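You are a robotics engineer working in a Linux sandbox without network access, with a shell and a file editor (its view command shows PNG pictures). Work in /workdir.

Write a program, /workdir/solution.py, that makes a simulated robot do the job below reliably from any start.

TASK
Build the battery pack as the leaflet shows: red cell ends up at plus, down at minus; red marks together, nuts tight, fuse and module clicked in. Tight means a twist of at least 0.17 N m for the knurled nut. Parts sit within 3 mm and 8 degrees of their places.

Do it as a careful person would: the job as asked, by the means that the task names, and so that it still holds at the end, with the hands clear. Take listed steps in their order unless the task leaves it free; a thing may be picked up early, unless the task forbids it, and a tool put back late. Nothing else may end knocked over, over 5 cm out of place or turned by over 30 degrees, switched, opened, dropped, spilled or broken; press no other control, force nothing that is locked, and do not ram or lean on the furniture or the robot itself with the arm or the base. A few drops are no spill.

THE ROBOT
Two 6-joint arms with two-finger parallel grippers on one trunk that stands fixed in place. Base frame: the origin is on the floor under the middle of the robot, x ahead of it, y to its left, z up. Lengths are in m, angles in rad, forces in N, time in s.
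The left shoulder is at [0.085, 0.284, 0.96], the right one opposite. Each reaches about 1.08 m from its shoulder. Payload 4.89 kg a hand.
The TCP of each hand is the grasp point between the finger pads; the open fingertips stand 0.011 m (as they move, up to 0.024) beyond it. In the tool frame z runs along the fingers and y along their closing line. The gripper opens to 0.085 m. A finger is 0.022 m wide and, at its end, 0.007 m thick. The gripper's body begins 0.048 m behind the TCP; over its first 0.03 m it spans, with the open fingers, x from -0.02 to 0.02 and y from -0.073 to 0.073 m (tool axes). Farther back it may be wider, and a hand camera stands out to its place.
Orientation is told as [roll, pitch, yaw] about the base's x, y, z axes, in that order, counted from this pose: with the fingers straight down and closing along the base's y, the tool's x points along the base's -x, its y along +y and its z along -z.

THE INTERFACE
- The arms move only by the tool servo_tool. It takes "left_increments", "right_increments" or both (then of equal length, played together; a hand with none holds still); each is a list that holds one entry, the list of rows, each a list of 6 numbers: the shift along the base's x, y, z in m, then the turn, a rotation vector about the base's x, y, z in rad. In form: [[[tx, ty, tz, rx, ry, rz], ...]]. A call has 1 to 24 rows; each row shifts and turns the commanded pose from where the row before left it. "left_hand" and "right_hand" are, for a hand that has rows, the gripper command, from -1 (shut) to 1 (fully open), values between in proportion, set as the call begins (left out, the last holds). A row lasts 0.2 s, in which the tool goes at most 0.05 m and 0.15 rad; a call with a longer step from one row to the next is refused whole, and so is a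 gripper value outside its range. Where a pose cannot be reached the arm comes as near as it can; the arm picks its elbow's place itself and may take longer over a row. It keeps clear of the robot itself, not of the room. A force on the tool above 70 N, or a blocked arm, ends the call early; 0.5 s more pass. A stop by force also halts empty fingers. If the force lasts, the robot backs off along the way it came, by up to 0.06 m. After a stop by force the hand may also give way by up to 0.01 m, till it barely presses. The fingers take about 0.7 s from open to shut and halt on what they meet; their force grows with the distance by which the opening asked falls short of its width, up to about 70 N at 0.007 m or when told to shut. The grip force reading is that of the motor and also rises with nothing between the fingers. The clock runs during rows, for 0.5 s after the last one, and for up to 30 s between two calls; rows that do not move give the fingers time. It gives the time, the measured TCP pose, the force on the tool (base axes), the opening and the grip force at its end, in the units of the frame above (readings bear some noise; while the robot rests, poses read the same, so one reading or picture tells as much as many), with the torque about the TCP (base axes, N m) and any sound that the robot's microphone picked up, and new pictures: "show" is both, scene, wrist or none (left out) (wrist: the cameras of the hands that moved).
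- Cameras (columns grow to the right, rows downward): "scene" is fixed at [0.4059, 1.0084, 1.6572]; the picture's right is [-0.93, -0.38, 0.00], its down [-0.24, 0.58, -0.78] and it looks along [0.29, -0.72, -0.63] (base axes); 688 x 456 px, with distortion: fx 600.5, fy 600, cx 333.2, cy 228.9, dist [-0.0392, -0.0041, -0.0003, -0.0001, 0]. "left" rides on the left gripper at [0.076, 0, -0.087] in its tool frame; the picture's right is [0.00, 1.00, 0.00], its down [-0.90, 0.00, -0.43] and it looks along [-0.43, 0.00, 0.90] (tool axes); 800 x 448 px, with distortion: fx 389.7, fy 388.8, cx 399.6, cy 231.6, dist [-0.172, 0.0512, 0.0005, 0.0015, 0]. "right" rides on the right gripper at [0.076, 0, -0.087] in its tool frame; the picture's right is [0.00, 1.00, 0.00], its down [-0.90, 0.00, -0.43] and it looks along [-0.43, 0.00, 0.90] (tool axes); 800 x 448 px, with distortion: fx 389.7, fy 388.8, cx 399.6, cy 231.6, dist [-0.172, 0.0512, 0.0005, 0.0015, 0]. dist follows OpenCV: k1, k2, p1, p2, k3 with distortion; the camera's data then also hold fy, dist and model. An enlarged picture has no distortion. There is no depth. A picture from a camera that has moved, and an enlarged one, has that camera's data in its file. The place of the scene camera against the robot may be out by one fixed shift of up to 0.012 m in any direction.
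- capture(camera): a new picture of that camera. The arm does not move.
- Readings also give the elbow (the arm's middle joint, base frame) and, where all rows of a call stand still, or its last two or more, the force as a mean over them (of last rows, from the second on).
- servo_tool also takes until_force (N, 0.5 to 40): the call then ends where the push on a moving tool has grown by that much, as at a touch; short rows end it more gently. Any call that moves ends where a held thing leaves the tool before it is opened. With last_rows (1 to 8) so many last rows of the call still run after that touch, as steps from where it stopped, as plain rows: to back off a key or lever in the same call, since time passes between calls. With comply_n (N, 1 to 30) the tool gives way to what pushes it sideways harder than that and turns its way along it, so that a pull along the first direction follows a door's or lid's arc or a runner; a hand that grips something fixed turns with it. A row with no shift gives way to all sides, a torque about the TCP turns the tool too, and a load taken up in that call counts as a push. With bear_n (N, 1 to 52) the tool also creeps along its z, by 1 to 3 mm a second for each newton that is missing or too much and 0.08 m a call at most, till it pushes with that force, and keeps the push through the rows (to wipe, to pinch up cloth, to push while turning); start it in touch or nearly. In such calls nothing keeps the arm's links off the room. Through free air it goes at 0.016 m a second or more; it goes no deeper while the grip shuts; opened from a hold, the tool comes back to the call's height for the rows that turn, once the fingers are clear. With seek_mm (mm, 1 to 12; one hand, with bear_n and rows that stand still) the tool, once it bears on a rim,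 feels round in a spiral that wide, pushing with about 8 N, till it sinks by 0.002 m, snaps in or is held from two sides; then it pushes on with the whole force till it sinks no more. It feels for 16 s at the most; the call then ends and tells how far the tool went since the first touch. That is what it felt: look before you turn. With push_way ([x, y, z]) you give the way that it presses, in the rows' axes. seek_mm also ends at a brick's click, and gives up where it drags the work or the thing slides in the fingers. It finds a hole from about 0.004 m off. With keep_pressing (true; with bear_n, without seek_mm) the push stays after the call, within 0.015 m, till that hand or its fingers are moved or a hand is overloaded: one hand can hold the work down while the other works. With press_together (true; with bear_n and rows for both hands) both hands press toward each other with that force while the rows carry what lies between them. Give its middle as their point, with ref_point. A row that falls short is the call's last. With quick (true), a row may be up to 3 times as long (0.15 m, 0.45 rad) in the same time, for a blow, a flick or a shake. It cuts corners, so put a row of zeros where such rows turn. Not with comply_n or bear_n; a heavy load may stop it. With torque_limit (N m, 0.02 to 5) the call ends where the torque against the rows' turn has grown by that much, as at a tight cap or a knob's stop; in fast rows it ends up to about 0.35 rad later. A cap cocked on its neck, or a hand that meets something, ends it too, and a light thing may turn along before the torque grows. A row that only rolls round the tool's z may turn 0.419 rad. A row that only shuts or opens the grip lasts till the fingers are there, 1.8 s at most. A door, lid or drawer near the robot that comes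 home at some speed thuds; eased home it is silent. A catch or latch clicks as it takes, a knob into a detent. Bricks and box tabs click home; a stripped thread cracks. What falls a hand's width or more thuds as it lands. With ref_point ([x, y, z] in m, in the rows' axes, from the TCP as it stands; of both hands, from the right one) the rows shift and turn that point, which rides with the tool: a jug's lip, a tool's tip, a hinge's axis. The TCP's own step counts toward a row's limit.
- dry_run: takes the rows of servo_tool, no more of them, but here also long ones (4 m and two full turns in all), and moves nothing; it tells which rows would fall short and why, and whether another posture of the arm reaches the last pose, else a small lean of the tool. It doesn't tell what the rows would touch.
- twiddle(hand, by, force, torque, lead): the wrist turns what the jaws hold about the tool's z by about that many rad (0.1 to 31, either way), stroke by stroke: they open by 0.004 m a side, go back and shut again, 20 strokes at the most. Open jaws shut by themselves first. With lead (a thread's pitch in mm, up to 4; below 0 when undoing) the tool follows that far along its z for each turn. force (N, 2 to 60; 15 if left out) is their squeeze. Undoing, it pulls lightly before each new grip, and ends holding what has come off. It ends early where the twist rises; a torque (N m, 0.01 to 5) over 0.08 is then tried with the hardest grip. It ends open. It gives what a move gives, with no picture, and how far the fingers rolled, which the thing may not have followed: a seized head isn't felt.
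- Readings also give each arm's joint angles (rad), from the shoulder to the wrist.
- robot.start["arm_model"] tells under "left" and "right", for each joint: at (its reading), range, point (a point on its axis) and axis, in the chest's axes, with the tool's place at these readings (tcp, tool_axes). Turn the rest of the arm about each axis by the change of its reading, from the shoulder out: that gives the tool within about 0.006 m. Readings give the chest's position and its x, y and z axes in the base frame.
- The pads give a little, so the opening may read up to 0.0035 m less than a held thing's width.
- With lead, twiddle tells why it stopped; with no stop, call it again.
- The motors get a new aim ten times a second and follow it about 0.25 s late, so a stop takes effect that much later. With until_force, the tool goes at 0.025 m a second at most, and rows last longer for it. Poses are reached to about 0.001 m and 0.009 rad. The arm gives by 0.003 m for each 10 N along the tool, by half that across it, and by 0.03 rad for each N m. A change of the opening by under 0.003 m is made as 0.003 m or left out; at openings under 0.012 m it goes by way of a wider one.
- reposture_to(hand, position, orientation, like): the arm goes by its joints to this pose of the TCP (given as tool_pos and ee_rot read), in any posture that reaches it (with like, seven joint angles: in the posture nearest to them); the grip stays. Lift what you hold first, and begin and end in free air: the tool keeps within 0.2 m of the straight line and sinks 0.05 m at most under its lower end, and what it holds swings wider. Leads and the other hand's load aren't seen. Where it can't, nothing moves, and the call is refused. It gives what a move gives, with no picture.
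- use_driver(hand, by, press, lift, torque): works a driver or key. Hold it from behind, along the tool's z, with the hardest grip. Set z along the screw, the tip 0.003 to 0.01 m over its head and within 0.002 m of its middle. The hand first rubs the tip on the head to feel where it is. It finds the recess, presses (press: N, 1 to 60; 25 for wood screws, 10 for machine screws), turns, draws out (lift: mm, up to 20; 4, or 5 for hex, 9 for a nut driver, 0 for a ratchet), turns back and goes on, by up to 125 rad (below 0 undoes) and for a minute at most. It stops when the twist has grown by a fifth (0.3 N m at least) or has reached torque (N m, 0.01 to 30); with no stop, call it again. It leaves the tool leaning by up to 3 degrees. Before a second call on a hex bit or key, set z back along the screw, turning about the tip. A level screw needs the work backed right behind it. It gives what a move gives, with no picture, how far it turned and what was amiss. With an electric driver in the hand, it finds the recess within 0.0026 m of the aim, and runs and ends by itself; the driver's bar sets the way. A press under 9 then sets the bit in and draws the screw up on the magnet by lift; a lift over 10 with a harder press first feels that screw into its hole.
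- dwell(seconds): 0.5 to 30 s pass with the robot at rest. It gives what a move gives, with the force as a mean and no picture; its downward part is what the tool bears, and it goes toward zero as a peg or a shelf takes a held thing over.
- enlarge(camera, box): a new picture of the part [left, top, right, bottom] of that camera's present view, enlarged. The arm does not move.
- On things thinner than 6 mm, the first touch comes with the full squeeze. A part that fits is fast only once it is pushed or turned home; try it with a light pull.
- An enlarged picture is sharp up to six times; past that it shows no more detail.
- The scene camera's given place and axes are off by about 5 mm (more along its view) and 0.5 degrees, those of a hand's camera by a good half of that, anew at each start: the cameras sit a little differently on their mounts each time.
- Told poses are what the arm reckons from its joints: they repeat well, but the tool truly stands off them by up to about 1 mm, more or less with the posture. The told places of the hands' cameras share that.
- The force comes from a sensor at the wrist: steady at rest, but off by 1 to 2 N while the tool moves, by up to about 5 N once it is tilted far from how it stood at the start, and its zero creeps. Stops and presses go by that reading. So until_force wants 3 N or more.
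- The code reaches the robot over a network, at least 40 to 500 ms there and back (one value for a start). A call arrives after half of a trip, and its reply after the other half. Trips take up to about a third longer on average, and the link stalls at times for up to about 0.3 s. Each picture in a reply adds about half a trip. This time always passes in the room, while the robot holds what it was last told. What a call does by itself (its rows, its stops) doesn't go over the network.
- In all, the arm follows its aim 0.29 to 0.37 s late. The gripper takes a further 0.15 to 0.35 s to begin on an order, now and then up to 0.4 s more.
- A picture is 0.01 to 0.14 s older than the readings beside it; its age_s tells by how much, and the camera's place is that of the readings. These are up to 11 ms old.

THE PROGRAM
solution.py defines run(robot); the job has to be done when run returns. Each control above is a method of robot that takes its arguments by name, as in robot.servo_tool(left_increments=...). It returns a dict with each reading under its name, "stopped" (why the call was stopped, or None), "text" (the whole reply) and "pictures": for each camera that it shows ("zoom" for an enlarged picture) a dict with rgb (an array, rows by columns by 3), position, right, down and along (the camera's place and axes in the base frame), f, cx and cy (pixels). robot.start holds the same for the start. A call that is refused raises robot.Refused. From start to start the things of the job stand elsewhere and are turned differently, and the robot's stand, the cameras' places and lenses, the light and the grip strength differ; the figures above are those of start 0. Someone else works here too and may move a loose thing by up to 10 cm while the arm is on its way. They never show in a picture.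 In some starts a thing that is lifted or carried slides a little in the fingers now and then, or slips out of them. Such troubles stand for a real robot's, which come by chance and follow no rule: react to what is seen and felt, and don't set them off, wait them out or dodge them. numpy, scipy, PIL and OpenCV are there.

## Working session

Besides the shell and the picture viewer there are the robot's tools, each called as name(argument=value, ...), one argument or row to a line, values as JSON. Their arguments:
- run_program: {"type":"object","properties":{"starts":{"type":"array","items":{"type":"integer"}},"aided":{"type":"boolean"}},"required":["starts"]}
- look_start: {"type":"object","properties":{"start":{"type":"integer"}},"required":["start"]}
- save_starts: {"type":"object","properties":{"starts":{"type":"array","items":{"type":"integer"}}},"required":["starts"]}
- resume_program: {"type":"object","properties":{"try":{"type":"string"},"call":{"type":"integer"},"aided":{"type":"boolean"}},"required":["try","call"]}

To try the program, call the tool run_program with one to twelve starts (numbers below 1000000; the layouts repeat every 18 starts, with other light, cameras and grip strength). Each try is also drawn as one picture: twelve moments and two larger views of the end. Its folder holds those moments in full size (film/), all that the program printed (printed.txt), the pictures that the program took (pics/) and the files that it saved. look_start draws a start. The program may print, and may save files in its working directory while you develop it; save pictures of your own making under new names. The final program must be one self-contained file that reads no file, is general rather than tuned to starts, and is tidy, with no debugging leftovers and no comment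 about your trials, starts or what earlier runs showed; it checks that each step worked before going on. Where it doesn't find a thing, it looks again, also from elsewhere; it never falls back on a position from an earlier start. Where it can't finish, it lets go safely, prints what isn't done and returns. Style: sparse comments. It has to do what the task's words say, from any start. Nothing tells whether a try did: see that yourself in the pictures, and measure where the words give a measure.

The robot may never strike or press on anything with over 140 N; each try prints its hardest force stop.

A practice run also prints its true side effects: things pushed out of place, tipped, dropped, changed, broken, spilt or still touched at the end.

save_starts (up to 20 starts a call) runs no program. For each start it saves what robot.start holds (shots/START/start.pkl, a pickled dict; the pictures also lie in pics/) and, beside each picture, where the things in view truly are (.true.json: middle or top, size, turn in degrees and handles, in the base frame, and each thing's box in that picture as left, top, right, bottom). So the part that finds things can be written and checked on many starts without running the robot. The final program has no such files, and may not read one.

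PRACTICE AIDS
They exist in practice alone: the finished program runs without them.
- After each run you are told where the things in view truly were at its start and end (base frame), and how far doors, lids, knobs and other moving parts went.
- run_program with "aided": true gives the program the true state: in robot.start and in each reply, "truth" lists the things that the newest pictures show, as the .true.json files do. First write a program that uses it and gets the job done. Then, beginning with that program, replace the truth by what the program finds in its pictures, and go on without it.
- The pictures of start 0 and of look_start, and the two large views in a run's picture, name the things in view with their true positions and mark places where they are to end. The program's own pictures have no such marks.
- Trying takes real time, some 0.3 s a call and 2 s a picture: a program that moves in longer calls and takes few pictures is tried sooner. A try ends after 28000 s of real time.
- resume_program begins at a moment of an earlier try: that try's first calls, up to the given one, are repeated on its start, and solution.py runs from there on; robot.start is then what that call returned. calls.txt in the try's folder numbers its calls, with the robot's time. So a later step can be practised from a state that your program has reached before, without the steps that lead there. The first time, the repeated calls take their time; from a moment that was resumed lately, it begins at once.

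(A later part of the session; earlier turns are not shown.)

```bash
cd /workdir && cat src/50_bench.py
```

```text
# ---------------------------------------------------------------- the bench: what lies where

PACK_GUESS = shift(0.82, 0, 0.778)
KIT = {PLATE: 1, SPACER: 1, GUARD: 2, CELL: 8, FUSE: 1, MODULE: 1, SLEEVE: 2, NUT: 2}
AREA = np.array(BENCH[0]) * MM, np.array(BENCH[1]) * MM, 2 * MM
SURVEY_SHIFTS = (0, 0), (0.03, 0.06), (-0.03, -0.05)


class Thing:
    def __init__(self, part, pose):
        self.part, self.pose = part, pose

    @property
    def flat(self):
        return self.part is GUARD and abs(self.pose[2, 0]) > 0.78

    @property
    def bottom(self):
        return apply(self.pose, self.part.cloud)[:, 2].min()

    @property
    def as_gripped(self):
        """A guard that lies aslant is gripped as if it lay level at its lowest edge."""
        if not self.flat:
            return self.pose
        normal = Z * np.sign(self.pose[2, 0])
        return frame(np.r_[self.pose[:2, 3], self.bottom + 1.5 * MM], normal, np.cross(normal, self.pose[:3, 1]))


def levelled(pose):
    return frame(pose[:3, 3], pose[:3, 0], Z)


class Bench:
    def __init__(self, robot):
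        self.link = Link(robot)
        self.arms = [Arm(self.link, name) for name in HANDS]
        self.pack, self.plus_columns = PACK_GUESS, ()
        self.loose, self.built, self.surveyed, self.sweeps = [], [], False, 0

    def fixed(self):
        return [(HOLDER.pieces, self.pack), (FITTINGS.pieces, self.pack)] + [(part.pieces, self.pack @ pose) for part, pose in self.built]

    def things(self, without=None):
        held = [without] + [arm.held for arm in self.arms]
        return self.fixed() + [(thing.part.pieces, thing.pose) for thing in self.loose if thing not in held]

    def terrain(self, without=None):
        return Terrain(self.pack, self.things(without) + [(UNSEEN, self.pack)] * (not self.surveyed))

    def other(self, arm):
        return self.arms[arm is self.arms[0]]

    def park(self, arm):
        spot = pointing((0.48, 0.46 * arm.side, 1.03))
        if distance(arm.pose, spot) > 0.02:
            arm.travel(arm.route(spot, self.terrain(), self.other(arm)))

    def go(self, arm, target):
        other, terrain = self.other(arm), self.terrain()
        crowded = arm.side * (target[1, 3] - other.pose[1, 3]) < 0.22 or distance(arm.pose, other.pose) < 0.2
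        poses = None if crowded else arm.route(target, terrain, other, 0.06)
        if poses is None:
            self.park(other)
            poses = arm.route(target, terrain, other)
        arm.travel(poses)

    def look_from(self, arm, position, yaw=0, lean=0):
        self.park(self.other(arm))
        self.go(arm, arm.within_reach(pointing(position, yaw, lean)))
        return arm.look()

    def find_holder(self):
        views = []
        for x, y in ((0.66, 0.05), (0.66, -0.2), (0.66, 0.3), (0.54, 0.05), (0.76, -0.1), (0.76, 0.2)):
            views.append(self.look_from(self.arms[y < 0], (x, y, 1.05)))
            found = recognise(HOLDER, Survey.over(views, self.pack, (-0.3, 0.3), (-0.5, 0.5), 2 * MM), 1)
            if found:
                self.pack = levelled(found[0][1])
                return
        raise Trouble('the holder was not found')

    def calibrate(self, arm):
        """Learns from pictures of the holder how the hand's camera sits and where this arm reckons the holder."""
        side, middle = arm.side, self.pack[:3, 3]
        stands = [((-0.05, 0.08 * side, 0.145), 0, 0), ((0, 0, 0.125), 0, 0), ((0, 0.05 * side, 0.145), -90 * side, 0),
                  ((0, 0.02 * side, 0.125), -150 * side, 0), ((-0.08, 0.08 * side, 0.125), -45 * side, 30),
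                  ((-0.06, 0.04 * side, 0.125), 150 * side, -35)]
        views = []
        for offset, yaw, lean in stands + [(np.add(offset, (-0.02, 0.01, 0.03)), yaw / 2, lean) for offset, yaw, lean in stands]:
            views.append(self.look_from(arm, middle + offset, yaw, lean))
            if len(views) % len(stands) == 0:
                correction, pose, quality = best_calibration(views, self.pack, arm.opening * MM)
                note('calibrated', arm.name, between(np.eye(4), correction) / MM, between(self.pack, pose) / MM, quality)
                if quality > 0.5:
                    break
        else:
            raise Trouble(f'the {arm.name} camera does not make out the holder')
        arm.correction = correction
        if arm is self.arms[0]:
            self.pack = levelled(pose)
            for view in views:
                view.pose = view.told @ correction
            self.plus_columns = plus_marks(self.pack, views)
        offset = self.pack[:3, 3] - pose[:3, 3]
        arm.bias, arm.aim = arm.bias + offset, shift(*offset) @ arm.aim

    def close_ups(self, point, radius, count, without=None):
        """Enlarged pictures of a spot, from different sides."""
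        terrain, others = self.terrain(), nearby(self.things(without), point)
        near = point + radius * np.array(grid_of((-0.5, 0.5), (-0.5, 0.5), (-0.2, 0.3)))
        stands = []
        for arm, yaw, lean in itertools.product(self.arms, range(-180, 180, 30), (0, -25, 15)):
            tool = arm.facing(point, yaw, lean, 0.21)
            tool = raised(tool, max(terrain.rise(apply(tool, hand_cloud(OPEN, OPEN)), WIDE) + HEADROOM, 0))
            eye = (tool @ arm.mount)[:3, 3]
            unseen = np.any([hidden(pieces, apply(inverse(pose), eye), apply(inverse(pose), near)) for pieces, pose in others], 0).mean()
            away = distance(arm.pose, tool) + np.linalg.norm(between(arm.pose, tool)[3:]) / 6
            stands.append([arm.solve(tool)[1] + 6 * unseen + away + abs(lean) / 50, arm, tool, unit(eye - point)])
        for _ in range(count):
            cost, arm, tool, way = min(stands, key=lambda stand: stand[0])
            if not np.isfinite(cost):
                break
            self.go(arm, tool)
            yield arm.look_at(point + radius * BALL)
            for stand in stands:
                stand[0] += max(40 - angle(way, stand[3]), 0) / 8 + 2 * (stand[1] is not arm)

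    def side_view(self, arm):
        """A picture of the held guard's face over the pack, by the other hand. None if that cannot get there."""
        helper, terrain, guard = self.other(arm), self.terrain(), arm.pose @ arm.grasp
        stands = []
        for yaw, lean, reach in itertools.product(range(-45, 46, 15), (10, 25), (0.3, 0.36)):
            tool = helper.facing((guard[:3, 3] + self.pack[:3, 3]) / 2, yaw, lean, reach)
            stands.append((helper.solve(tool)[1] - 8 * abs((tool @ helper.mount)[:3, 2] @ guard[:3, 0]) + 5 * reach, tool))
        for cost, tool in sorted(stands, key=lambda stand: stand[0]):
            poses = helper.route(tool, terrain, arm, 0.03) if np.isfinite(cost) else None
            if poses is not None:
                helper.travel(poses)
                view = helper.look_at(np.vstack([apply(guard, GUARD.cloud), apply(self.pack, HOLDER.cloud)]))
                view.blockers.append((hand_pieces(arm.opening * MM), arm.pose))
                note('face on', show(tool), cost)
                self.park(helper)
                return view

    def lying(self, part):
        return [thing for thing in self.loose if thing.part is part]

    def missing(self, part):
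        return KIT[part] - sum(built is part for built, _ in self.built) - len(self.lying(part))

    def find_coloured(self, views):
        survey = Survey.over(views, self.pack, *AREA)
        for part in KIT:
            if part.probes and self.missing(part):
                self.loose += [Thing(part, pose) for _, pose in recognise(part, survey, self.missing(part), self.things())]

    def find_plain(self, views):
        """Finds the sleeves and nuts; a closer look settles those that are doubtful or do not lie flat."""
        def open_spot(ground):
            return (any(self.missing(part) for part in PLAIN)
                    and all(np.linalg.norm((thing.pose[:3, 3] - ground)[:2]) > 0.014 for thing in self.loose))

        doubtful = []
        for _, ground in Survey.over(views, self.pack, *AREA, self.things()).oddities(10):
            if open_spot(ground):
                others = nearby(self.things(), ground)
                quality, part, pose = identify(ground, best_views(views, ground + 0.01 * Z, 3, others), others)
                note('spot', part.name, round(quality, 2), show(pose))
                if quality > 0.56 and abs(pose[2, 2]) > 0.99 and self.missing(part):
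                    self.loose.append(Thing(part, pose))
                elif quality > 0.3:
                    doubtful.append((quality, ground))
        for _, ground in sorted(doubtful, key=lambda entry: -entry[0])[:5]:
            if open_spot(ground):
                quality, part, pose = identify(ground, list(self.close_ups(ground + 0.008 * Z, 0.03, 2)), nearby(self.things(), ground))
                note('close', part.name, round(quality, 2), show(pose))
                if quality > 0.55 and self.missing(part):
                    self.loose.append(Thing(part, pose))

    def find_on_pack(self, part):
        """Looks for a part that may have fallen onto the pack."""
        views, known = list(self.close_ups(self.pack[:3, 3] + 0.04 * Z, 0.1, 3)), self.things()
        survey = Survey.over(views, self.pack, (-0.054, 0.055), (-0.09, 0.091), 2 * MM)
        survey.ground[..., 2] = ndimage.median_filter(Terrain(self.pack, self.fixed()).height(survey.ground, TIGHT), 9)
        if part.probes:
            found = recognise(part, survey, 1, known)
        else:
            spots = survey.ground[4::9, 4::9].reshape(-1, 3)
            found = [identify(spot, best_views(views, spot + 0.01 * Z, 2, known), known, [part])[::2] for spot in spots]
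        worth, pose = max([entry for entry in found if not is_known(part, entry[1], known)], key=lambda entry: entry[0], default=(0, None))
        note('on pack', part.name, worth, pose is not None and show(pose))
        if worth > 0.55:
            self.loose.append(Thing(part, pose))

    def keep_faces(self, nuts):
        """A nut's two faces look alike, so those found anew keep the face they were known to lie on."""
        for earlier in nuts:
            nut = min(self.lying(NUT), key=lambda nut: distance(nut.pose, earlier.pose), default=earlier)
            if distance(nut.pose, earlier.pose) < 0.12 and angle(nut.pose[:3, 2], earlier.pose[:3, 2]) > 135:
                nut.pose = nut.pose @ FLIPPED

    def survey(self, known=(), lost=None):
        """Looks over the whole bench and finds the loose parts anew; from other stands too while any is missing."""
        self.surveyed, views, nuts = False, [], self.lying(NUT)
        for _ in range(2):
            dx, dy = SURVEY_SHIFTS[self.sweeps % len(SURVEY_SHIFTS)]
            self.sweeps += 1
            for k, y in enumerate((0.4, 0.22, 0.04, -0.14, -0.32)):
                for x in (-0.02, -0.13)[::(-1) ** k]:
                    views.append(self.look_from(self.arms[y < 0], self.pack[:3, 3] + (x + dx, y + dy, 0.22)))
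            self.loose = list(known)
            self.find_coloured(views)
            self.find_plain(views)
            if lost and self.missing(lost):
                self.find_on_pack(lost)
            self.keep_faces(nuts)
            note('survey', [(thing.part.name, show(thing.pose)) for thing in self.loose])
            if not any(self.missing(part) for part in KIT):
                break
        self.surveyed = True

    def confirm(self, thing, view):
        """Measures a thing again. False if it is no longer there. Where glare hides its colour, its outline must tell."""
        part, others = thing.part, nearby(self.things(thing), thing.pose[:3, 3])
        worth, pose = search(part, thing.pose, [view], [0], others)
        note('confirm', part.name, round(worth, 2), between(thing.pose, pose) / MM)
        there = worth > (0.45 if part.probes else 0.35) or fit(part.pieces, pose, [view], [0.5] * 6, MM, others=others)[1] > 0.65
        if not there or angle(pose[:3, 2], thing.pose[:3, 2]) > 30:
            return False
        thing.pose = pose
        return True
```

```bash
cd /workdir && cat src/60_job.py
```

```text
# ---------------------------------------------------------------- handling

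Seat = namedtuple('Seat', 'label part pose rims short')
SQUEEZE, STROKES, ATTEMPTS = 8, 9, 10
SEATED, NUT_GRIP, NUT_TORQUE, PLUG_FORCE = 2.2 * MM, 1.2 * MM, 0.25, 50
LANDMARKS = {HOLDER: [HOLDER], SPACER: [HOLDER, CELL, SPACER], PLATE: [PLATE]}


def seats(plus_columns):
    """The leaflet's steps. rims: the heights over its seat at which a part must find its way in. short: how early it may be let go."""
    def seat(label, part, x, y, z, rims, short, over=np.eye(4)):
        return Seat(label, part, shift(x * MM, y * MM, z * MM) @ over, np.array(rims) * MM, short * MM)

    cells = [seat(f'cell at x {x}, y {y}', CELL, x, y, 11, [24], 4, np.eye(4) if y in plus_columns else FLIPPED)
             for y in COLUMNS[::-1] for x in ROWS]
    return (cells + [seat(f'sleeve at y {y}', SLEEVE, 0, y, 13, [60], 40) for y in STUDS] + [seat('spacer', SPACER, 0, 0, 26, [34, 20], 15)]
            + [seat(f'guard at x {x}', GUARD, x, 0, 11, [24], 16) for x in SLOTS] + [seat('contact plate', PLATE, 0, 0, 46, [14], 0)]
            + [seat(f'nut at y {y}', NUT, 0, y, 57, [9], 9) for y in STUDS]
            + [seat('fuse', FUSE, 0, 21, 66, [12], 7), seat('module', MODULE, 0, -19, 66, [12], 7)])


class Job(Bench):
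    clicked = visited = False

    def endings(self, planner, seat):
        """The grabs that suit the seat. A nut is tipped a little where no upright hand reaches its stud."""
        goal = self.pack @ seat.pose
        if seat.part is not NUT:
            def blind(grab):
                return (goal @ grab.twin @ grab.hold.pose @ grab.arm.mount)[2, 2] > -0.45

            return {key: grab._replace(cost=grab.cost + BLIND_COST * blind(grab)) for key, grab in planner.grabs(goal, None, (3, 2), seat.short).items()}
        outward = min((goal[:3, 3] - arm.base for arm in self.arms), key=np.linalg.norm)
        for tilt in (0, 3, 4.5, 6):
            tip = turn(unit(np.cross(outward, Z)), tilt)
            grabs = {key: grab._replace(twin=tip @ grab.twin) for key, grab in planner.grabs(goal @ tip, HOLDS[NUT][:2], (3, 2), seat.short).items()
                     if grab.arm.solve(raised(goal @ tip @ grab.twin @ grab.hold.pose, HOVER))[1] < 2}
            if grabs:
                break
        return grabs

    def choose(self, seat, things):
        """Of these loose parts the one that is easiest to bring to the seat, and the first leg of its way."""
        options = []
        for thing in things:
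            thing.pose = raised(squared_up(thing.part, thing.pose), max(level_at(self.pack, thing.pose[:3, 3]) - thing.bottom, 0))
        for relaying, spare in ((False, False), (True, False), (True, True)):
            for thing in things:
                planner = Planner(seat.part, self.arms, self.pack, self.terrain(thing))
                short = max(seat.short * (distance(thing.pose, self.pack @ seat.pose) < 0.015), 1.2 * MM)
                start = planner.grabs(thing.as_gripped, HOLDS[seat.part] + SPARE_HOLDS[seat.part] * spare, (7, 3.5, 2)[:2 + spare], short)
                end = self.endings(planner, seat) if start else {}
                leg = planner.relay(start, end, thing.pose[:3, 3]) if relaying and end else planner.link(start, end, None)
                if leg:
                    options.append((leg, thing, planner))
            if any(relaying or option[0].cost < BLIND_COST for option in options):
                return min(options, key=lambda option: option[0].cost)

    def lift_for(self, tool, cloud, least, without):
        return max(self.terrain(without).rise(apply(tool, cloud), WIDE) + HEADROOM, least)

    def close_on(self, arm, thing, hold):
        arm.set_opening(hold.width - SQUEEZE)
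        note('closed', arm.opening, arm.read('grasp_force'), arm.read('force'))
        if not hold.width - 4.5 < arm.opening < hold.width + 2:
            raise Trouble(f'the fingers missed the {thing.part.name}')
        arm.held, arm.hold, arm.grasp = thing, hold, inverse(arm.pose) @ thing.pose
        arm.grasp = shift(y=(inverse(hold.pose) - arm.grasp)[1, 3]) @ arm.grasp

    def reach_for(self, thing, grab):
        """Brings the open fingers round a part; down to the ground for a lying guard."""
        arm, hold = grab.arm, grab.hold
        thing.pose = thing.pose @ grab.twin
        lift = self.lift_for(thing.as_gripped @ hold.pose, hand_cloud(OPEN, round(hold.width)), HOVER, thing)
        self.go(arm, raised(thing.as_gripped @ hold.pose, lift))
        if not self.confirm(thing, arm.look()):
            raise Trouble(f'the {thing.part.name} is not where it was')
        tool = raised(thing.as_gripped @ hold.pose, grab.short)
        arm.line(raised(tool, lift - grab.short), 0.01, grab.opening)
        if arm.feel(raised(tool, -9 * MM * thing.flat)):
            note('touched', between(tool, arm.pose) / MM, arm.read('force'))
            if between(tool, arm.pose)[2] > 4 * MM:
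                raise Trouble(f'the fingers met something on the way to the {thing.part.name}')
            arm.line(raised(arm.pose, 1.5 * MM))
            note('eased', between(tool, arm.pose) / MM, arm.read('force'))

    def pick(self, thing, grab):
        arm, hold = grab.arm, copy.copy(grab.hold)
        self.reach_for(thing, grab)
        if thing.flat:
            hold.width = np.ptp(apply(thing.pose, GUARD.cloud) @ arm.pose[:3, 1]) / MM
        self.close_on(arm, thing, hold)
        arm.line(raised(arm.pose, self.lift_for(arm.pose, arm.cloud(), 0.02, thing)), 0.02)
        if thing.flat:
            self.regard(arm, arm.look(), cant=12)
            if abs(arm.grasp[1, 0]) > 0.25:
                raise Trouble('the guard hangs askew in the fingers')

    def regard(self, arm, view, others=(), cant=1.5):
        """Measures how the held part sits in the fingers, where it may have slid."""
        part, tool = arm.held.part, arm.pose
        if part is GUARD and abs(arm.grasp[1, 0]) > 0.9:
            pose, quality = edge_on(tool, arm.grasp, view)
        else:
            pose, quality = in_fingers(part, tool, arm.grasp, view, others, cant)
        note('  regard', quality, between(arm.grasp, inverse(tool) @ pose) / MM)
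        if quality < 0.25:
            raise Trouble(f'the {part.name} is not in the fingers as it was')
        arm.grasp = inverse(tool) @ pose

    def hand_over(self, giver, taker, meeting):
        a, b, thing = giver.arm, taker.arm, giver.arm.held
        terrain = self.terrain()
        if distance(a.pose, b.pose) > 0.2 and b.side * (b.pose - meeting.pose)[1, 3] < 0.22:
            self.park(b)
        a.travel(a.route(meeting.pose @ inverse(a.grasp), terrain, b))
        thing.pose = a.pose @ a.grasp @ meeting.twin
        b.travel(b.route(thing.pose @ taker.hold.pose @ shift(z=-0.06), terrain, a))
        others = [(finger_pieces(a.opening * MM), a.pose)]
        thing.pose, quality = fit(thing.part.pieces, thing.pose, [b.look()], (3, 3, 3, 3, 3, 3), 5 * MM, others=others)
        note('handover', round(quality, 2), between(a.pose @ a.grasp @ meeting.twin, thing.pose) / MM)
        if quality < 0.25:
            raise Trouble(f'the {thing.part.name} is not in the fingers as it was')
        tool = thing.pose @ taker.hold.pose
        b.line(tool @ shift(z=-0.06), 0.01, taker.hold.width + 2 * PASSING_GAP)
        if b.feel(tool) and distance(b.pose, tool) > 3 * MM:
            raise Trouble('the hands met')
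        self.close_on(b, thing, taker.hold)
        a.held = None
        a.set_opening(giver.hold.width + 2 * PASSING_GAP)
        a.line(a.pose @ shift(z=-0.08))

    def locate_pack(self, view, pack, others=()):
        """Where the pack is as this picture has it; by the parts that cover the holder, once they are on."""
        stack = [(HOLDER, np.eye(4)), *self.built]
        top, place = [entry for entry in stack if entry[0] in LANDMARKS][-1]
        pieces = [piece.moved(inverse(place) @ pose) for part, pose in stack if part in LANDMARKS[top] for piece in part.pieces]
        others = [*others, *[(part.pieces, pack @ pose) for part, pose in stack if part not in LANDMARKS[top]]]
        pose, quality = track(pieces, pack @ place, [view], (1.2, 1.2, 0.7, 0.1, 0.1, 0.3), others=others)
        note('pack', round(quality, 2), between(self.pack @ place, pose) / MM)
        count = quality * len(outline(pieces, pose, view, others)[0])
        return pose @ inverse(place) if quality > 0.55 and count > 50 or quality > 0.4 and count > 200 else pack

    def regard_face(self, arm, pack):
        """A hand sees its own guard only edge-on, so the other hand measures how it hangs over the pack."""
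        view = self.side_view(arm)
        if view:
            guard = arm.pose @ arm.grasp
            error = self.locate_pack(view, pack, [(GUARD.pieces, guard)]) @ inverse(pack)
            pose, quality = face_on(error @ guard, view)
            note('  face', quality, between(error @ guard, pose) / MM)
            if quality > 0.4:
                arm.grasp = inverse(error @ arm.pose) @ pose

    def take_aim(self, grab, seat, pack):
        """Measures the held part and the pack in one picture. Gives the pack's pose."""
        arm, view = grab.arm, grab.arm.look()
        self.regard(arm, view, self.fixed())
        if seat.part is NUT:
            square = inverse(grab.hold.pose)
            if angle(arm.grasp[:3, 2], square[:3, 2]) > 6:
                raise Trouble('the nut sits askew in the fingers')
            arm.grasp = shift(*(arm.grasp - square)[:3, 3]) @ square
        return self.locate_pack(view, pack, [(seat.part.pieces, arm.pose @ arm.grasp)])

    def align(self, grab, seat):
        """Brings the held part just over its seat; a guard comes down wide of the spacer. Gives the tool's pose with the part home."""
        def home():
            return pack @ seat.pose @ grab.twin @ inverse(arm.grasp)

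        arm, pack, low = grab.arm, self.pack, seat.rims[0] + 4 * MM
        wide = shift(*pack[:3, 0] * np.sign(seat.pose[0, 3]) * 2.5 * MM * (seat.part is GUARD))
        lift = self.lift_for(home(), np.vstack([arm.cloud(), hand_cloud(OPEN, round(grab.hold.width))]), HOVER, arm.held)
        self.go(arm, raised(home(), lift))
        pack = self.take_aim(grab, seat, pack)
        if seat.part is GUARD:
            self.regard_face(arm, pack)
        arm.settle(raised(wide @ home(), lift))
        if arm.feel(raised(wide @ home(), low)):
            raise Trouble(f'the {seat.part.name} met something on its way down')
        pack = self.take_aim(grab, seat, pack)
        arm.settle(raised(home(), low))
        note('aligned', between(arm.pose, raised(home(), low)) / MM)
        return home()

    def sink(self, arm, home, seat, depth):
        """Lowers the held part till it is this far from home, feeling for the way in wherever it bears on a rim."""
        past_rims = seat.rims[-1] - 5 * MM
        for _ in range(3):
            arm.feel(raised(arm.aim, depth - between(home, arm.pose)[2] - 3.5 * MM * (not depth)), 10, step=0.004)
            note('sunk', depth / MM, between(home, arm.pose) / MM, arm.read('force'), arm.read('torque') * 10)
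            height = before = between(home, arm.pose)[2]
            if height > depth + 2.5 * MM:
                height = between(home, arm.push(10, comply_n=2)[0])[2]
            if height > max(before - 2 * MM, depth + 2.5 * MM, past_rims):
                height = between(home, arm.push(8, seek_mm=3)[0])[2]
                note('seek', between(home, arm.pose) / MM)
            if height < max(depth + 2.5 * MM, min(depth + 6 * MM, past_rims)):
                return
            if height > before - 2 * MM:
                break
        raise Trouble(f'the {arm.held.part.name} does not go in')

    def release(self, arm, opening):
        thing = arm.held
        thing.pose, arm.held = arm.pose @ arm.grasp, None
        arm.set_opening(opening)
        arm.line(raised(arm.pose, self.lift_for(arm.pose, hand_cloud(OPEN, round(opening)), 0.04, None)), 0.02)

    def sighting(self, seat, view):
        """The pose of the part on or over its seat, in the pack's frame; None if the picture does not show it there."""
        part, views = seat.part, [view]
        pack = self.locate_pack(view, self.pack, [(part.pieces, self.pack @ seat.pose)])
        others = [(HOLDER.pieces, pack)] + [(built.pieces, pack @ pose) for built, pose in self.built]
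        offsets = np.arange(-1.2 * MM, seat.rims[0] + 3 * MM, 0.4 * MM)[:, None] * Z
        pose = scan(part.pieces, pack @ seat.pose, views, offsets, others)[1]
        guesses = [pose, pose @ FLIPPED] if part is CELL else [pose]
        fits = [fit(part.pieces, guess, views, (0.5, 0.5, 3, 2, 2, 1), 1.5 * MM, others=others) for guess in guesses]
        worth, pose = max(((likeness(part, *entry, views, others), entry[0]) for entry in fits), key=lambda entry: entry[0])
        note('seated', round(worth, 2), between(pack @ seat.pose, pose) / MM)
        return inverse(pack) @ pose if worth > (0.35 if part.probes else 0.25) else None

    def inspect(self, seat):
        """Like sighting, from other sides."""
        looming = Thing(seat.part, raised(self.pack @ seat.pose, seat.rims[0]))
        self.loose.append(looming)
        views = self.close_ups(apply(self.pack, seat.pose[:3, 3]) + 0.02 * Z, 0.09, 4, looming)
        try:
            return next((pose for view in views if (pose := self.sighting(seat, view)) is not None), None)
        finally:
            self.loose.remove(looming)

    def press(self, seat, force):
        """Presses a part down with the shut fingertips. Gives how far above its seat it stays."""
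        top = apply(self.pack, np.r_[seat.pose[:2, 3], apply(seat.pose, seat.part.cloud)[:, 2].max()])
        stands = []
        for arm, yaw, lean in itertools.product(self.arms, range(0, 360, 90), (0, 8, -8, 16, -16)):
            tool = pointing(top, yaw, lean) @ shift(-8 * MM * np.sign(lean), 0, -fingertip(0))
            stands.append((arm.solve(raised(tool, HOVER))[1] + abs(lean) / 8 + 5 * distance(arm.pose, tool)
                           + np.linalg.norm(between(arm.pose, tool)[3:]) / 10, arm, tool))
        _, arm, tool = min(stands, key=lambda stand: stand[0])
        self.go(arm, raised(tool, HOVER))
        arm.set_opening(0)
        arm.feel(raised(tool, -3 * MM), 5)
        note('press touch', between(tool, arm.pose) / MM, arm.read('force'))
        loaded, _ = arm.push(force, 2 + force // 5, comply_n=2)
        note('pressed', between(tool, loaded) / MM)
        arm.line(raised(tool, HOVER), 0.02)
        return between(tool, loaded)[2]

    def start_thread(self, arm):
        """Presses the held nut onto its stud and gives it a first turn about its own axis."""
        arm.feel(raised(arm.aim, -6 * MM), 4, step=0.003)
        arm.line(raised(arm.pose, -1.5 * MM))
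        arm.held = None
        arm.roll(1, None, 8, shift(*arm.grasp[:2, 3]), torque_limit=0.1)
        note('first stroke', arm.grasp[:3, 3] / MM, arm.read('force'), arm.read('torque') * 1000, arm.opening)

    def draw_tight(self, arm, width, idle):
        """Turns the gripped nut on in small steps. True once the wrist feels the full twist."""
        for _ in range(30):
            twist = arm.read('torque')[2] - idle
            note('  twist', twist * 1000, arm.roll_left(arm.pose, 1), arm.opening, arm.read('grasp_force'), arm.read('force'))
            if twist > NUT_TORQUE or arm.roll_left(arm.aim, 1) < 3:
                return twist > NUT_TORQUE
            arm.play([arm.aim, arm.aim @ turn(Z, 6 if twist < NUT_TORQUE / 2 else 3)], width - SQUEEZE)
        return False

    def screw_down(self, arm, grip, hold, quick_strokes):
        """Turns the nut till it is tight. One that never bites and comes off at a light pull lies on its wrong face."""
        width = hold.width
        for stroke in range(STROKES):
            arm.roll(-1, width + 5)
            arm.follow([raised(grip, 1.5 * MM), grip])
            idle = arm.read('torque')[2]
            squeeze, step = (3, 23) if stroke < quick_strokes else (4, 8)
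            met = arm.roll(1, width - squeeze, step, torque_limit=0.1)
            note('stroke', between(grip, arm.pose)[:3] / MM, arm.read('force'), arm.read('torque') * 1000, idle * 1000, arm.opening, arm.read('grasp_force'), arm.roll_left(arm.pose, 1), met)
            if arm.opening < width - 2:
                self.visited = False
                raise Trouble('the nut is not on its stud')
            if met and self.draw_tight(arm, width, idle):
                arm.set_opening(width + 5)
                note('released', (arm.read('torque')[2] - idle) * 1000)
                return arm.line(raised(arm.pose, HOVER), 0.02)
        hold = mirrored(hold)
        nut = Thing(NUT, raised(arm.pose @ inverse(hold.pose), -NUT_GRIP))
        self.close_on(arm, nut, hold)
        if arm.feel(raised(arm.pose, 0.025), 5, step=0.002):
            arm.held = None
            raise Trouble('the nut does not come tight')
        self.loose.append(nut)
        raise Trouble('the nut does not bite and is to be turned over')

    def wound_back(self, grab, seat):
        """The same grab on a nut, with the wrist rolled back for a full stroke."""
        wound = turn(Z, -grab.arm.roll_left(self.pack @ seat.pose @ grab.twin @ grab.hold.pose, -1))
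        return grab._replace(twin=grab.twin @ grab.hold.pose @ wound @ inverse(grab.hold.pose))

    def retighten(self, seat):
        grabs = self.endings(Planner(NUT, self.arms, self.pack, Terrain(self.pack, self.fixed())), seat)
        if not grabs:
            raise Trouble('the nut is out of reach')
        grab = self.wound_back(min(grabs.values(), key=lambda grab: grab.cost), seat)
        arm, place = grab.arm, raised(seat.pose, NUT_GRIP) @ grab.twin @ grab.hold.pose
        self.go(arm, raised(self.pack @ place, HOVER - NUT_GRIP))
        grip = self.locate_pack(arm.look(), self.pack) @ place
        if arm.feel(grip, opening=grab.hold.width + 5):
            raise Trouble('the fingers met something on the way to the nut')
        self.screw_down(arm, grip, grab.hold, 0)

    def install(self, grab, seat):
        arm, thing, width = grab.arm, grab.arm.held, grab.hold.width
        if seat.part is NUT:
            grab = self.wound_back(grab, seat)
        self.visited = True
        home = self.align(grab, seat)
        if seat.part is NUT:
            self.sink(arm, home, seat, 5.3 * MM)
            grip = raised(home @ arm.grasp @ grab.hold.pose, NUT_GRIP)
            self.start_thread(arm)
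            self.screw_down(arm, grip, grab.hold, 5)
        elif seat.part in PLUGS:
            self.sink(arm, home, seat, 7.5 * MM)
            loaded, heard = arm.push(PLUG_FORCE, 12, comply_n=3)
            note('plugged', between(home, loaded) / MM, heard)
            if between(home, loaded)[2] > 5 * MM and not heard:
                raise Trouble(f'the {seat.part.name} does not go in')
            self.clicked = bool(heard)
            self.release(arm, width + 4)
        else:
            self.sink(arm, home, seat, grab.short)
            self.release(arm, grab.opening)
        self.loose.remove(thing)
        return arm

    def set_down(self, grab, goal):
        arm, thing = grab.arm, grab.arm.held
        tool = goal @ grab.twin @ inverse(arm.grasp)
        lift = self.lift_for(tool, np.vstack([arm.cloud(), hand_cloud(OPEN, round(grab.hold.width))]), HOVER, thing)
        self.go(arm, raised(tool, lift))
        self.regard(arm, arm.look())
        tool = goal @ grab.twin @ inverse(arm.grasp)
        arm.line(raised(tool, lift))
        arm.feel(raised(tool, -3 * MM))
        note('set down', between(tool, arm.pose) / MM)
        if between(tool, arm.pose)[2] > 7.5 * MM:
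            raise Trouble(f'the {thing.part.name} met something on its way down')
        self.release(arm, grab.opening)
        if not self.confirm(thing, arm.look()):
            raise Trouble(f'the {thing.part.name} did not stay where it was put')

    def push_clear(self, things):
        """Pushes one of these parts to where the fingers have room for it."""
        shoves = [(shove, thing) for thing in things if (shove := Planner(thing.part, self.arms, self.pack, self.terrain(thing)).shove(thing))]
        if not shoves:
            raise Trouble(f'the {things[0].part.name} lies where no hand can take it')
        (_, arm, start, end), thing = min(shoves, key=lambda entry: entry[0].cost)
        note('shove', show(thing.pose), arm.name, show(start), show(end))
        self.go(arm, raised(start, self.lift_for(start, hand_cloud(OPEN, 0), HOVER, None)))
        arm.set_opening(0)
        touched, height = arm.feel(raised(start, -5 * MM)), between(start, arm.pose)[2]
        if height > 2 * MM:
            raise Trouble(f'the fingers met something on the way to the {thing.part.name}')
        arm.line(raised(start, height + 1.5 * MM * touched))
        arm.feel(raised(end, height + 1.5 * MM * touched), 6)
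        note('shoved', between(end, arm.pose) / MM, arm.read('force'))
        arm.line(shift(*3 * MM * unit(between(end, start)[:3])) @ arm.pose)
        arm.line(raised(arm.pose, self.lift_for(arm.pose, hand_cloud(OPEN, 0), HOVER, None)), 0.02)

    def bring(self, seat, things):
        """Takes one of these parts to the seat, setting it down on the way if need be. Gives the arm that did so."""
        for _ in range(8):
            if not things:
                raise Trouble(f'no {seat.part.name} was found')
            choice = self.choose(seat, things)
            if choice is None:
                self.push_clear(things)
                self.survey(lost=seat.part)
                things = self.lying(seat.part)
                continue
            leg, thing, planner = choice
            note('plan', seat.label, show(thing.pose), round(leg.cost, 2), [(g.arm.name, g.hold.lean, g.opening, round(g.short / MM, 1)) for g in leg.grabs],
                 leg.goal is not None and show(leg.goal))
            try:
                self.pick(thing, leg.grabs[0])
                for giver, taker in zip(leg.grabs, leg.grabs[1:]):
                    if giver.arm is not taker.arm:
                        self.hand_over(giver, taker, planner.meeting(giver, taker))
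                if leg.goal is None:
                    return self.install(leg.grabs[-1], seat)
                self.set_down(leg.grabs[-1], leg.goal)
            except Trouble:
                for arm in self.arms:
                    arm.mishaps.update({grab.hold for grab in leg.grabs if grab.arm is arm})
                raise
            things = [thing]
        raise Trouble(f'the {seat.part.name} cannot be turned the right way')

    def back_off(self, arm):
        if distance(arm.pose, self.other(arm).pose) < 0.07 and arm.held is None:
            arm.line(arm.pose @ shift(z=-0.08))
        elif (lift := self.lift_for(arm.pose, arm.cloud(), 0, None)) > 0:
            arm.line(raised(arm.pose, max(lift, 0.02)), 0.01)

    def put_aside(self, arm):
        """Sets what the hand holds on an open stretch of the mat."""
        terrain, other = self.terrain(), self.other(arm)
        self.park(other)
        for _, tool in sorted(Planner(arm.held.part, [arm], self.pack, terrain).unloadings(arm), key=lambda way: way[0])[:20]:
            over = raised(tool, self.lift_for(tool, arm.cloud(), 0.03, None))
            poses = arm.route(over, terrain, other) if np.isfinite(arm.solve(over)[1]) else None
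            if poses is not None:
                arm.travel(poses)
                arm.feel(raised(tool, -0.015))
                return self.release(arm, arm.hold.width + 14)
        raise Trouble(f'there is no room for the {arm.held.part.name}')

    def let_go(self):
        """Empties both hands safely, wherever they were stopped."""
        for arm in self.arms:
            if arm.held and (arm.opening < max(arm.hold.width - 4.5, 1) or arm.held is self.other(arm).held):
                arm.held = None
        for arm in sorted(self.arms, key=lambda arm: arm.held is not None):
            if arm.held is None and arm.opening < OPEN - 3:
                arm.set_opening(arm.opening + 6)
            self.back_off(arm)
            if arm.held:
                self.put_aside(arm)

    def is_home(self, seat, pose):
        """Whether the part seen at this pose sits as it should, after a press if it stands high or cannot be judged by eye."""
        if pose[2, 2] * seat.pose[2, 2] < 0:
            return False
        height = pose[2, 3] - seat.pose[2, 3]
        unsure = seat.part is GUARD or seat.part in PLUGS and not self.clicked
        if seat.part not in PLAIN and (unsure or height > SEATED):
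            height = self.press(seat, PLUG_FORCE if seat.part in PLUGS else 12)
        return height < SEATED

    def attempt(self, seat, again):
        strays = []
        if again:
            self.let_go()
            self.surveyed = self.clicked = False
            pose = self.inspect(seat) if self.visited else None
            if pose is not None and seat.part is NUT:
                self.retighten(seat)
                pose = self.inspect(seat)
            if pose is not None and self.is_home(seat, pose):
                return
            strays = [] if pose is None else [Thing(seat.part, self.pack @ pose)]
        if not self.surveyed:
            self.survey(strays, seat.part if again else None)
        arm = self.bring(seat, strays or self.lying(seat.part))
        pose = self.sighting(seat, arm.look())
        if pose is None:
            pose = self.inspect(seat)
        if pose is None or not self.is_home(seat, pose):
            raise Trouble(f'the {seat.part.name} does not sit in its place')

    def achieve(self, seat):
        self.visited = False
        for arm in self.arms:
            arm.mishaps.clear()
        persist(f'putting in the {seat.label}', ATTEMPTS, lambda again: self.attempt(seat, again))
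        self.built.append((seat.part, seat.pose))

    def prepare(self):
        for arm in self.arms:
            if arm.opening < OPEN - 3:
                arm.set_opening(OPEN)
        self.find_holder()
        for arm in self.arms:
            self.calibrate(arm)

    def withdraw(self):
        self.let_go()
        for arm in self.arms:
            self.park(arm)


def persist(label, attempts, step):
    for count in range(attempts):
        try:
            return step(count > 0)
        except Trouble as trouble:
            print(f'While {label}: {trouble}.')
    raise Trouble(f'Gave up {label}.')


def run(robot):
    job = Job(robot)
    try:
        try:
            persist('finding the holder', 3, lambda again: job.prepare())
            for seat in seats(job.plus_columns):
                job.achieve(seat)
        finally:
            persist('clearing the hands', 3, lambda again: job.withdraw())
    except Trouble as trouble:
        print(trouble)
    undone = [seat.label for seat in seats(job.plus_columns)[len(job.built):]]
    print('Not done: ' + '; '.join(undone) + '.' if undone else 'The battery pack is built.')
```

```bash
cd /workdir && cat src/45_plan.py && cat t53.py
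```

```text
# ---------------------------------------------------------------- planning

Grab = namedtuple('Grab', 'cost arm hold twin opening short')
Meeting = namedtuple('Meeting', 'pose twin')
Leg = namedtuple('Leg', 'cost grabs goal')
Shove = namedtuple('Shove', 'cost arm start end')
HOVER, HEADROOM = 0.055, 0.014
MISHAP_COST, HANDOVER_COST, RELAY_COST, BLIND_COST = 1.5, 4.0, 8.0, 14.0
PASSING_GAP = 8


def squared_up(part, pose):
    """For a round part, the like pose whose y axis is level."""
    if not part.round:
        return pose
    axis = pose[:3, 2]
    if abs(axis[2]) > 0.999:
        return frame(pose[:3, 3], X, Z * np.sign(axis[2]))
    return frame(pose[:3, 3], np.cross(np.cross(Z, axis), axis), axis)


class Planner:
    """Chooses hands and holds that take one kind of part from one pose to another."""

    def __init__(self, part, arms, pack, terrain):
        self.part, self.arms, self.pack, self.terrain = part, arms, pack, terrain
        self.meetings = {}

    def clearance(self, tool, hold, gaps, short):
        """(cost, opening, height lost) of the best way to fit the fingers in here."""
        ways = []
        for rank, gap in enumerate(gaps):
            opening = min(round(hold.width + 2 * gap), OPEN)
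            points = apply(tool, hand_cloud(opening, round(hold.width)))
            for margin, cost in ((ROOMY, 0), (TIGHT, 1.2)):
                lost = self.terrain.rise(points, margin) + 0.6 * MM
                if lost <= short:
                    ways.append((cost + 0.6 * rank + max(lost, 0) * 60, opening, max(lost, 0)))
            if ways and min(ways)[0] < 0.6:
                break
        return min(ways, default=None)

    def grabs(self, pose, holds=None, gaps=(7, 3.5), short=0.0):
        """The best way to apply each hold with each hand to the part at this pose."""
        found = {}
        twins = np.array(self.part.twins)
        lift = max(HOVER, self.terrain.rise(apply(pose, self.part.cloud), WIDE) + HEADROOM)
        for hold in holds or HOLDS[self.part]:
            tools = pose @ twins @ hold.pose
            downward = (tools[:, 2, 2] < -0.42) & (np.abs(tools[:, 2, 1]) < 0.3)
            if not downward.any():
                continue
            fits = functools.cache(lambda k: self.clearance(tools[k], hold, gaps, short))
            for arm in self.arms:
                joints, strain = arm.solve(tools)
                costs = np.where(downward, np.maximum(strain, arm.solve(raised(tools, lift))[1]), np.inf)
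                costs += (1 + tools[:, 2, 2]) + 4 * np.abs(tools[:, 2, 1]) + hold.cost / 2 + MISHAP_COST * max(arm.mishaps[hold] - 1, 0)
                best = np.inf
                for k in np.argsort(costs):
                    if costs[k] >= best:
                        break
                    if fits(k) and costs[k] + fits(k)[0] < best and self.terrain.rise(skin(arm.chain(joints[k])[1]), WIDE) < -0.01:
                        clear = self.terrain.rise(apply(tools[k], hand_cloud(OPEN, round(hold.width))), WIDE) + HEADROOM
                        if clear < lift or np.isfinite(arm.solve(raised(tools[k], clear))[1]):
                            best = costs[k] + fits(k)[0]
                            found[arm, hold] = Grab(best, arm, hold, twins[k], *fits(k)[1:])
        return found

    def meeting(self, giver, taker):
        """Where the part is best passed between two grabs, the hands coming from above and from their own sides."""
        key = giver.arm, giver.hold, taker.hold
        if key not in self.meetings:
            self.meetings[key] = None
            best = 0
            for twin in self.part.twins[::6 if self.part.round else 1]:
                tools = giver.hold.pose, twin @ taker.hold.pose
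                room = hands_apart(tools, [round(grab.hold.width + 2 * PASSING_GAP) for grab in (giver, taker)])
                ways = tools[0][:3, 2], tools[1][:3, 2]
                if room <= best or not 80 < angle(*ways) < 140:
                    continue
                lie = frame(np.zeros(3), Y, -Z) @ inverse(frame(np.zeros(3), giver.arm.side * (ways[1] - ways[0]), ways[0] + ways[1]))
                for height, (x, y) in itertools.product((0.115, 0.15), ((-0.04, 0.1), (-0.09, 0.04), (-0.14, -0.05))):
                    pose = shift(*self.pack[:3, 3] + (x, y, height)) @ lie
                    if all(self.roomy(grab.arm, pose @ tool) for grab, tool in zip((giver, taker), tools)):
                        best, self.meetings[key] = room, Meeting(pose, twin)
                        break
        return self.meetings[key]

    def roomy(self, arm, tool):
        joints, strain = arm.solve(np.array([tool, tool @ shift(z=-0.08)]))
        points = np.vstack([apply(tool, hand_cloud(40, 40)), skin(arm.chain(joints[0])[1])])
        return strain.max() < 0.8 and self.terrain.rise(points, WIDE) < -HEADROOM

    def link(self, start, end, goal):
        """The cheapest leg from the grabs at the start to those at the goal, by way of the other hand if need be."""
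        legs = [Leg(start[key].cost + end[key].cost, (start[key], end[key]), goal) for key in start if key in end]
        passing = [Grab(0, arm, hold, np.eye(4), 0, 0) for arm in self.arms for hold in HOLDS[self.part] if hold.passing]
        for first, last in itertools.product(start.values(), end.values()) if passing else ():
            cost = first.cost + last.cost + HANDOVER_COST
            if first.arm is last.arm:
                legs += [Leg(cost + HANDOVER_COST / 2, (first, middle, last), goal) for middle in passing if middle.arm is not first.arm]
            elif first.hold.passing or last.hold.passing:
                legs.append(Leg(cost, (first, last), goal))
        for leg in sorted(legs, key=lambda leg: leg.cost):
            if all(a.arm is b.arm or self.meeting(a, b) for a, b in zip(leg.grabs, leg.grabs[1:])):
                return leg

    def free_spots(self, near, least, count):
        """The most open spots of the mat that have at least this much room."""
        spots = apply(self.pack, np.array(grid_of(range(-150, 180, 10), range(-350, 351, 10), [MAT])) * MM)
        flat = np.abs(self.terrain.maps[TIGHT] - spots[0, 2]) < 2 * MM
        room = cv2.distanceTransform(flat.astype(np.uint8), cv2.DIST_L2, 5)[tuple(((spots[:, :2] - self.terrain.corner) / MM).astype(int).T)] * MM
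        worth = np.where(room > least, np.minimum(room, min(self.part.radius, 0.06) + 0.03), -np.inf)
        worth -= 0.03 * np.linalg.norm(spots - near, axis=1) + 0.1 * np.maximum(spots[:, 0] - 0.75, 0)
        for _ in range(count):
            if np.isfinite(worth.max()):
                spot = spots[worth.argmax()]
                worth[np.linalg.norm(spots - spot, axis=1) < 0.07] = -np.inf
                yield spot

    def free_poses(self, near):
        """Ways to set the part down on open stretches of the mat."""
        for spot, lie in itertools.product(self.free_spots(near, min(self.part.radius, 0.06) + 0.004, 5), self.part.settings):
            for yaw in [0] if self.part.round and abs(lie[2, 2]) > 0.9 else range(0, 360, 30):
                pose = shift(*spot) @ turn(Z, yaw) @ lie
                if self.terrain.rise(apply(pose, self.part.cloud), ROOMY) < 2 * MM:
                    yield pose

    def unloadings(self, arm):
        """(cost, tool pose) of the ways to set down what this hand holds: as the part should lie, or else just as it hangs."""
        held, cloud = arm.pose @ arm.grasp, arm.cloud()
        for pose in self.free_poses(held[:3, 3]):
            yield from ((grab.cost, pose @ grab.twin @ inverse(arm.grasp)) for grab in self.grabs(pose, [arm.hold]).values())
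        for (rank, spot), yaw in itertools.product(enumerate(self.free_spots(held[:3, 3], 0.015, 14)), range(0, 360, 45)):
            tool = shift(*spot) @ turn(Z, yaw) @ shift(*-held[:3, 3]) @ arm.pose
            tool = raised(tool, self.terrain.rise(apply(tool, cloud), ROOMY))
            fall = apply(tool @ arm.grasp, self.part.cloud)[:, 2].min() - spot[2]
            strain = arm.solve(np.array([tool, raised(tool, HOVER)]))[1].max()
            if np.isfinite(strain):
                yield RELAY_COST + rank / 4 + 200 * fall + strain, tool

    def relay(self, start, end, near):
        """The first leg of the cheapest way that sets the part down once or twice."""
        holds = dict.fromkeys(HOLDS[self.part] + [grab.hold for grab in sorted(start.values(), key=lambda grab: grab.cost)[:6]])
        stops = [(pose, grabs) for pose in self.free_poses(near) if (grabs := self.grabs(pose, holds, (7,)))]
        into = [(leg, grabs) for pose, grabs in stops if (leg := self.link(start, grabs, pose))]
        onward = [(leg.cost, grabs) for _, grabs in stops if (leg := self.link(grabs, end, None))]
        ways = [(first.cost + cost, first) for first, grabs in into for cost, others in onward if grabs is others]
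        if not ways:
            ways = [(first.cost + grabs[key].cost + others[key].cost + cost + RELAY_COST, first)
                    for first, grabs in into for cost, others in onward for key in grabs if key in others]
        cost, first = min(ways, key=lambda way: way[0], default=(0, None))
        return first and first._replace(cost=cost + RELAY_COST)

    def pushers(self, cloud, bearing, length):
        """The ways to push these points that far along the ground with the shut fingertips."""
        way, middle = turn(Z, bearing)[:3, 0], cloud.mean(0)
        ground = self.terrain.height(middle, TIGHT)
        for yaw, lean in itertools.product(range(0, 360, 90), (0, 20, -20, 40)):
            tool = pointing(middle, bearing + yaw, lean) @ shift(z=-fingertip(0))
            points = apply(tool, hand_cloud(0, 0))
            step = Z * (ground + 2.5 * MM - points[:, 2].min())
            low = points[points[:, 2] + step[2] < cloud[:, 2].max() + 2 * MM]
            step += way * ((cloud @ way).min() - (low @ way).max() - 3 * MM)
            if all(self.terrain.rise(points + step + way * along, TIGHT) < -MM for along in np.linspace(0, length, 5)):
                start, end = shift(*step) @ tool, shift(*step + way * length) @ tool
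                for arm in self.arms:
                    strain = arm.solve(np.array([start, end, raised(start, HOVER), raised(end, HOVER)]))[1].max()
                    if np.isfinite(strain):
                        yield Shove(strain + abs(lean) / 20 + (yaw % 180 > 0) / 2, arm, start, end)

    def shove(self, thing):
        """The best way to push a part that no hold fits out of its tight spot."""
        cloud, pose = apply(thing.pose, self.part.cloud), thing.as_gripped
        core = cloud - (cloud - cloud.mean(0)) * (0.2, 0.2, 0)
        shoves = []
        for bearing, length in itertools.product(range(0, 360, 15), (0.02, 0.04, 0.07)):
            way = turn(Z, bearing)[:3, 0] * length
            if all(abs(self.terrain.rise(core + way * share, TIGHT)) < 4 * MM for share in np.linspace(0.1, 1, 10)):
                for shove in sorted(self.pushers(cloud, bearing, length), key=lambda shove: shove.cost)[:1]:
                    ends = [self.grabs(nudge(pose, np.r_[way, 0, 0, yaw]), None, (7,), 1.2 * MM) for yaw in (-0.5, 0, 0.5)]
                    shoves.append(shove._replace(cost=shove.cost - 20 * length - 2 * sum(len(grabs) ** 0.5 for grabs in ends)))
        return min(shoves, key=lambda shove: shove.cost, default=None)


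def hands_apart(tools, openings):
    """The room between the bodies of two hands; none if their fingers meet."""
    clouds = [hand_cloud(opening, opening - 2 * PASSING_GAP)[::2] for opening in openings]
    room = np.inf
    for mine, theirs in ((0, 1), (1, 0)):
        gaps = cKDTree(apply(tools[theirs], clouds[theirs])).query(apply(tools[mine], clouds[mine]), distance_upper_bound=0.06)[0]
        room = min(room, gaps[clouds[mine][:, 2] < -0.048].min(), 0.06) * (gaps.min() > 0.003)
    return room
from lab import *
job=restore(None,'runs/032_start45/ck522.pkl'); seat=seats(job.plus_columns)[12]
for xy,yaw in (((.72,.0684),-44),((.7335,.0783),-54)):
    th=Thing(GUARD,shift(*xy,.767)@turn(Z,yaw)@turn(Y,59)); job.loose=[t for t in job.loose if t.part is not GUARD]+[th]
    t=time.time(); c=job.choose(seat,[th]); print(c and c[0].cost,round(time.time()-t,1))
    t=time.time(); s=Planner(GUARD,job.arms,job.pack,job.terrain(th)).shove(th); print(s and (s.cost,s.arm.name,show(s.start),show(s.end)),round(time.time()-t,1))
```

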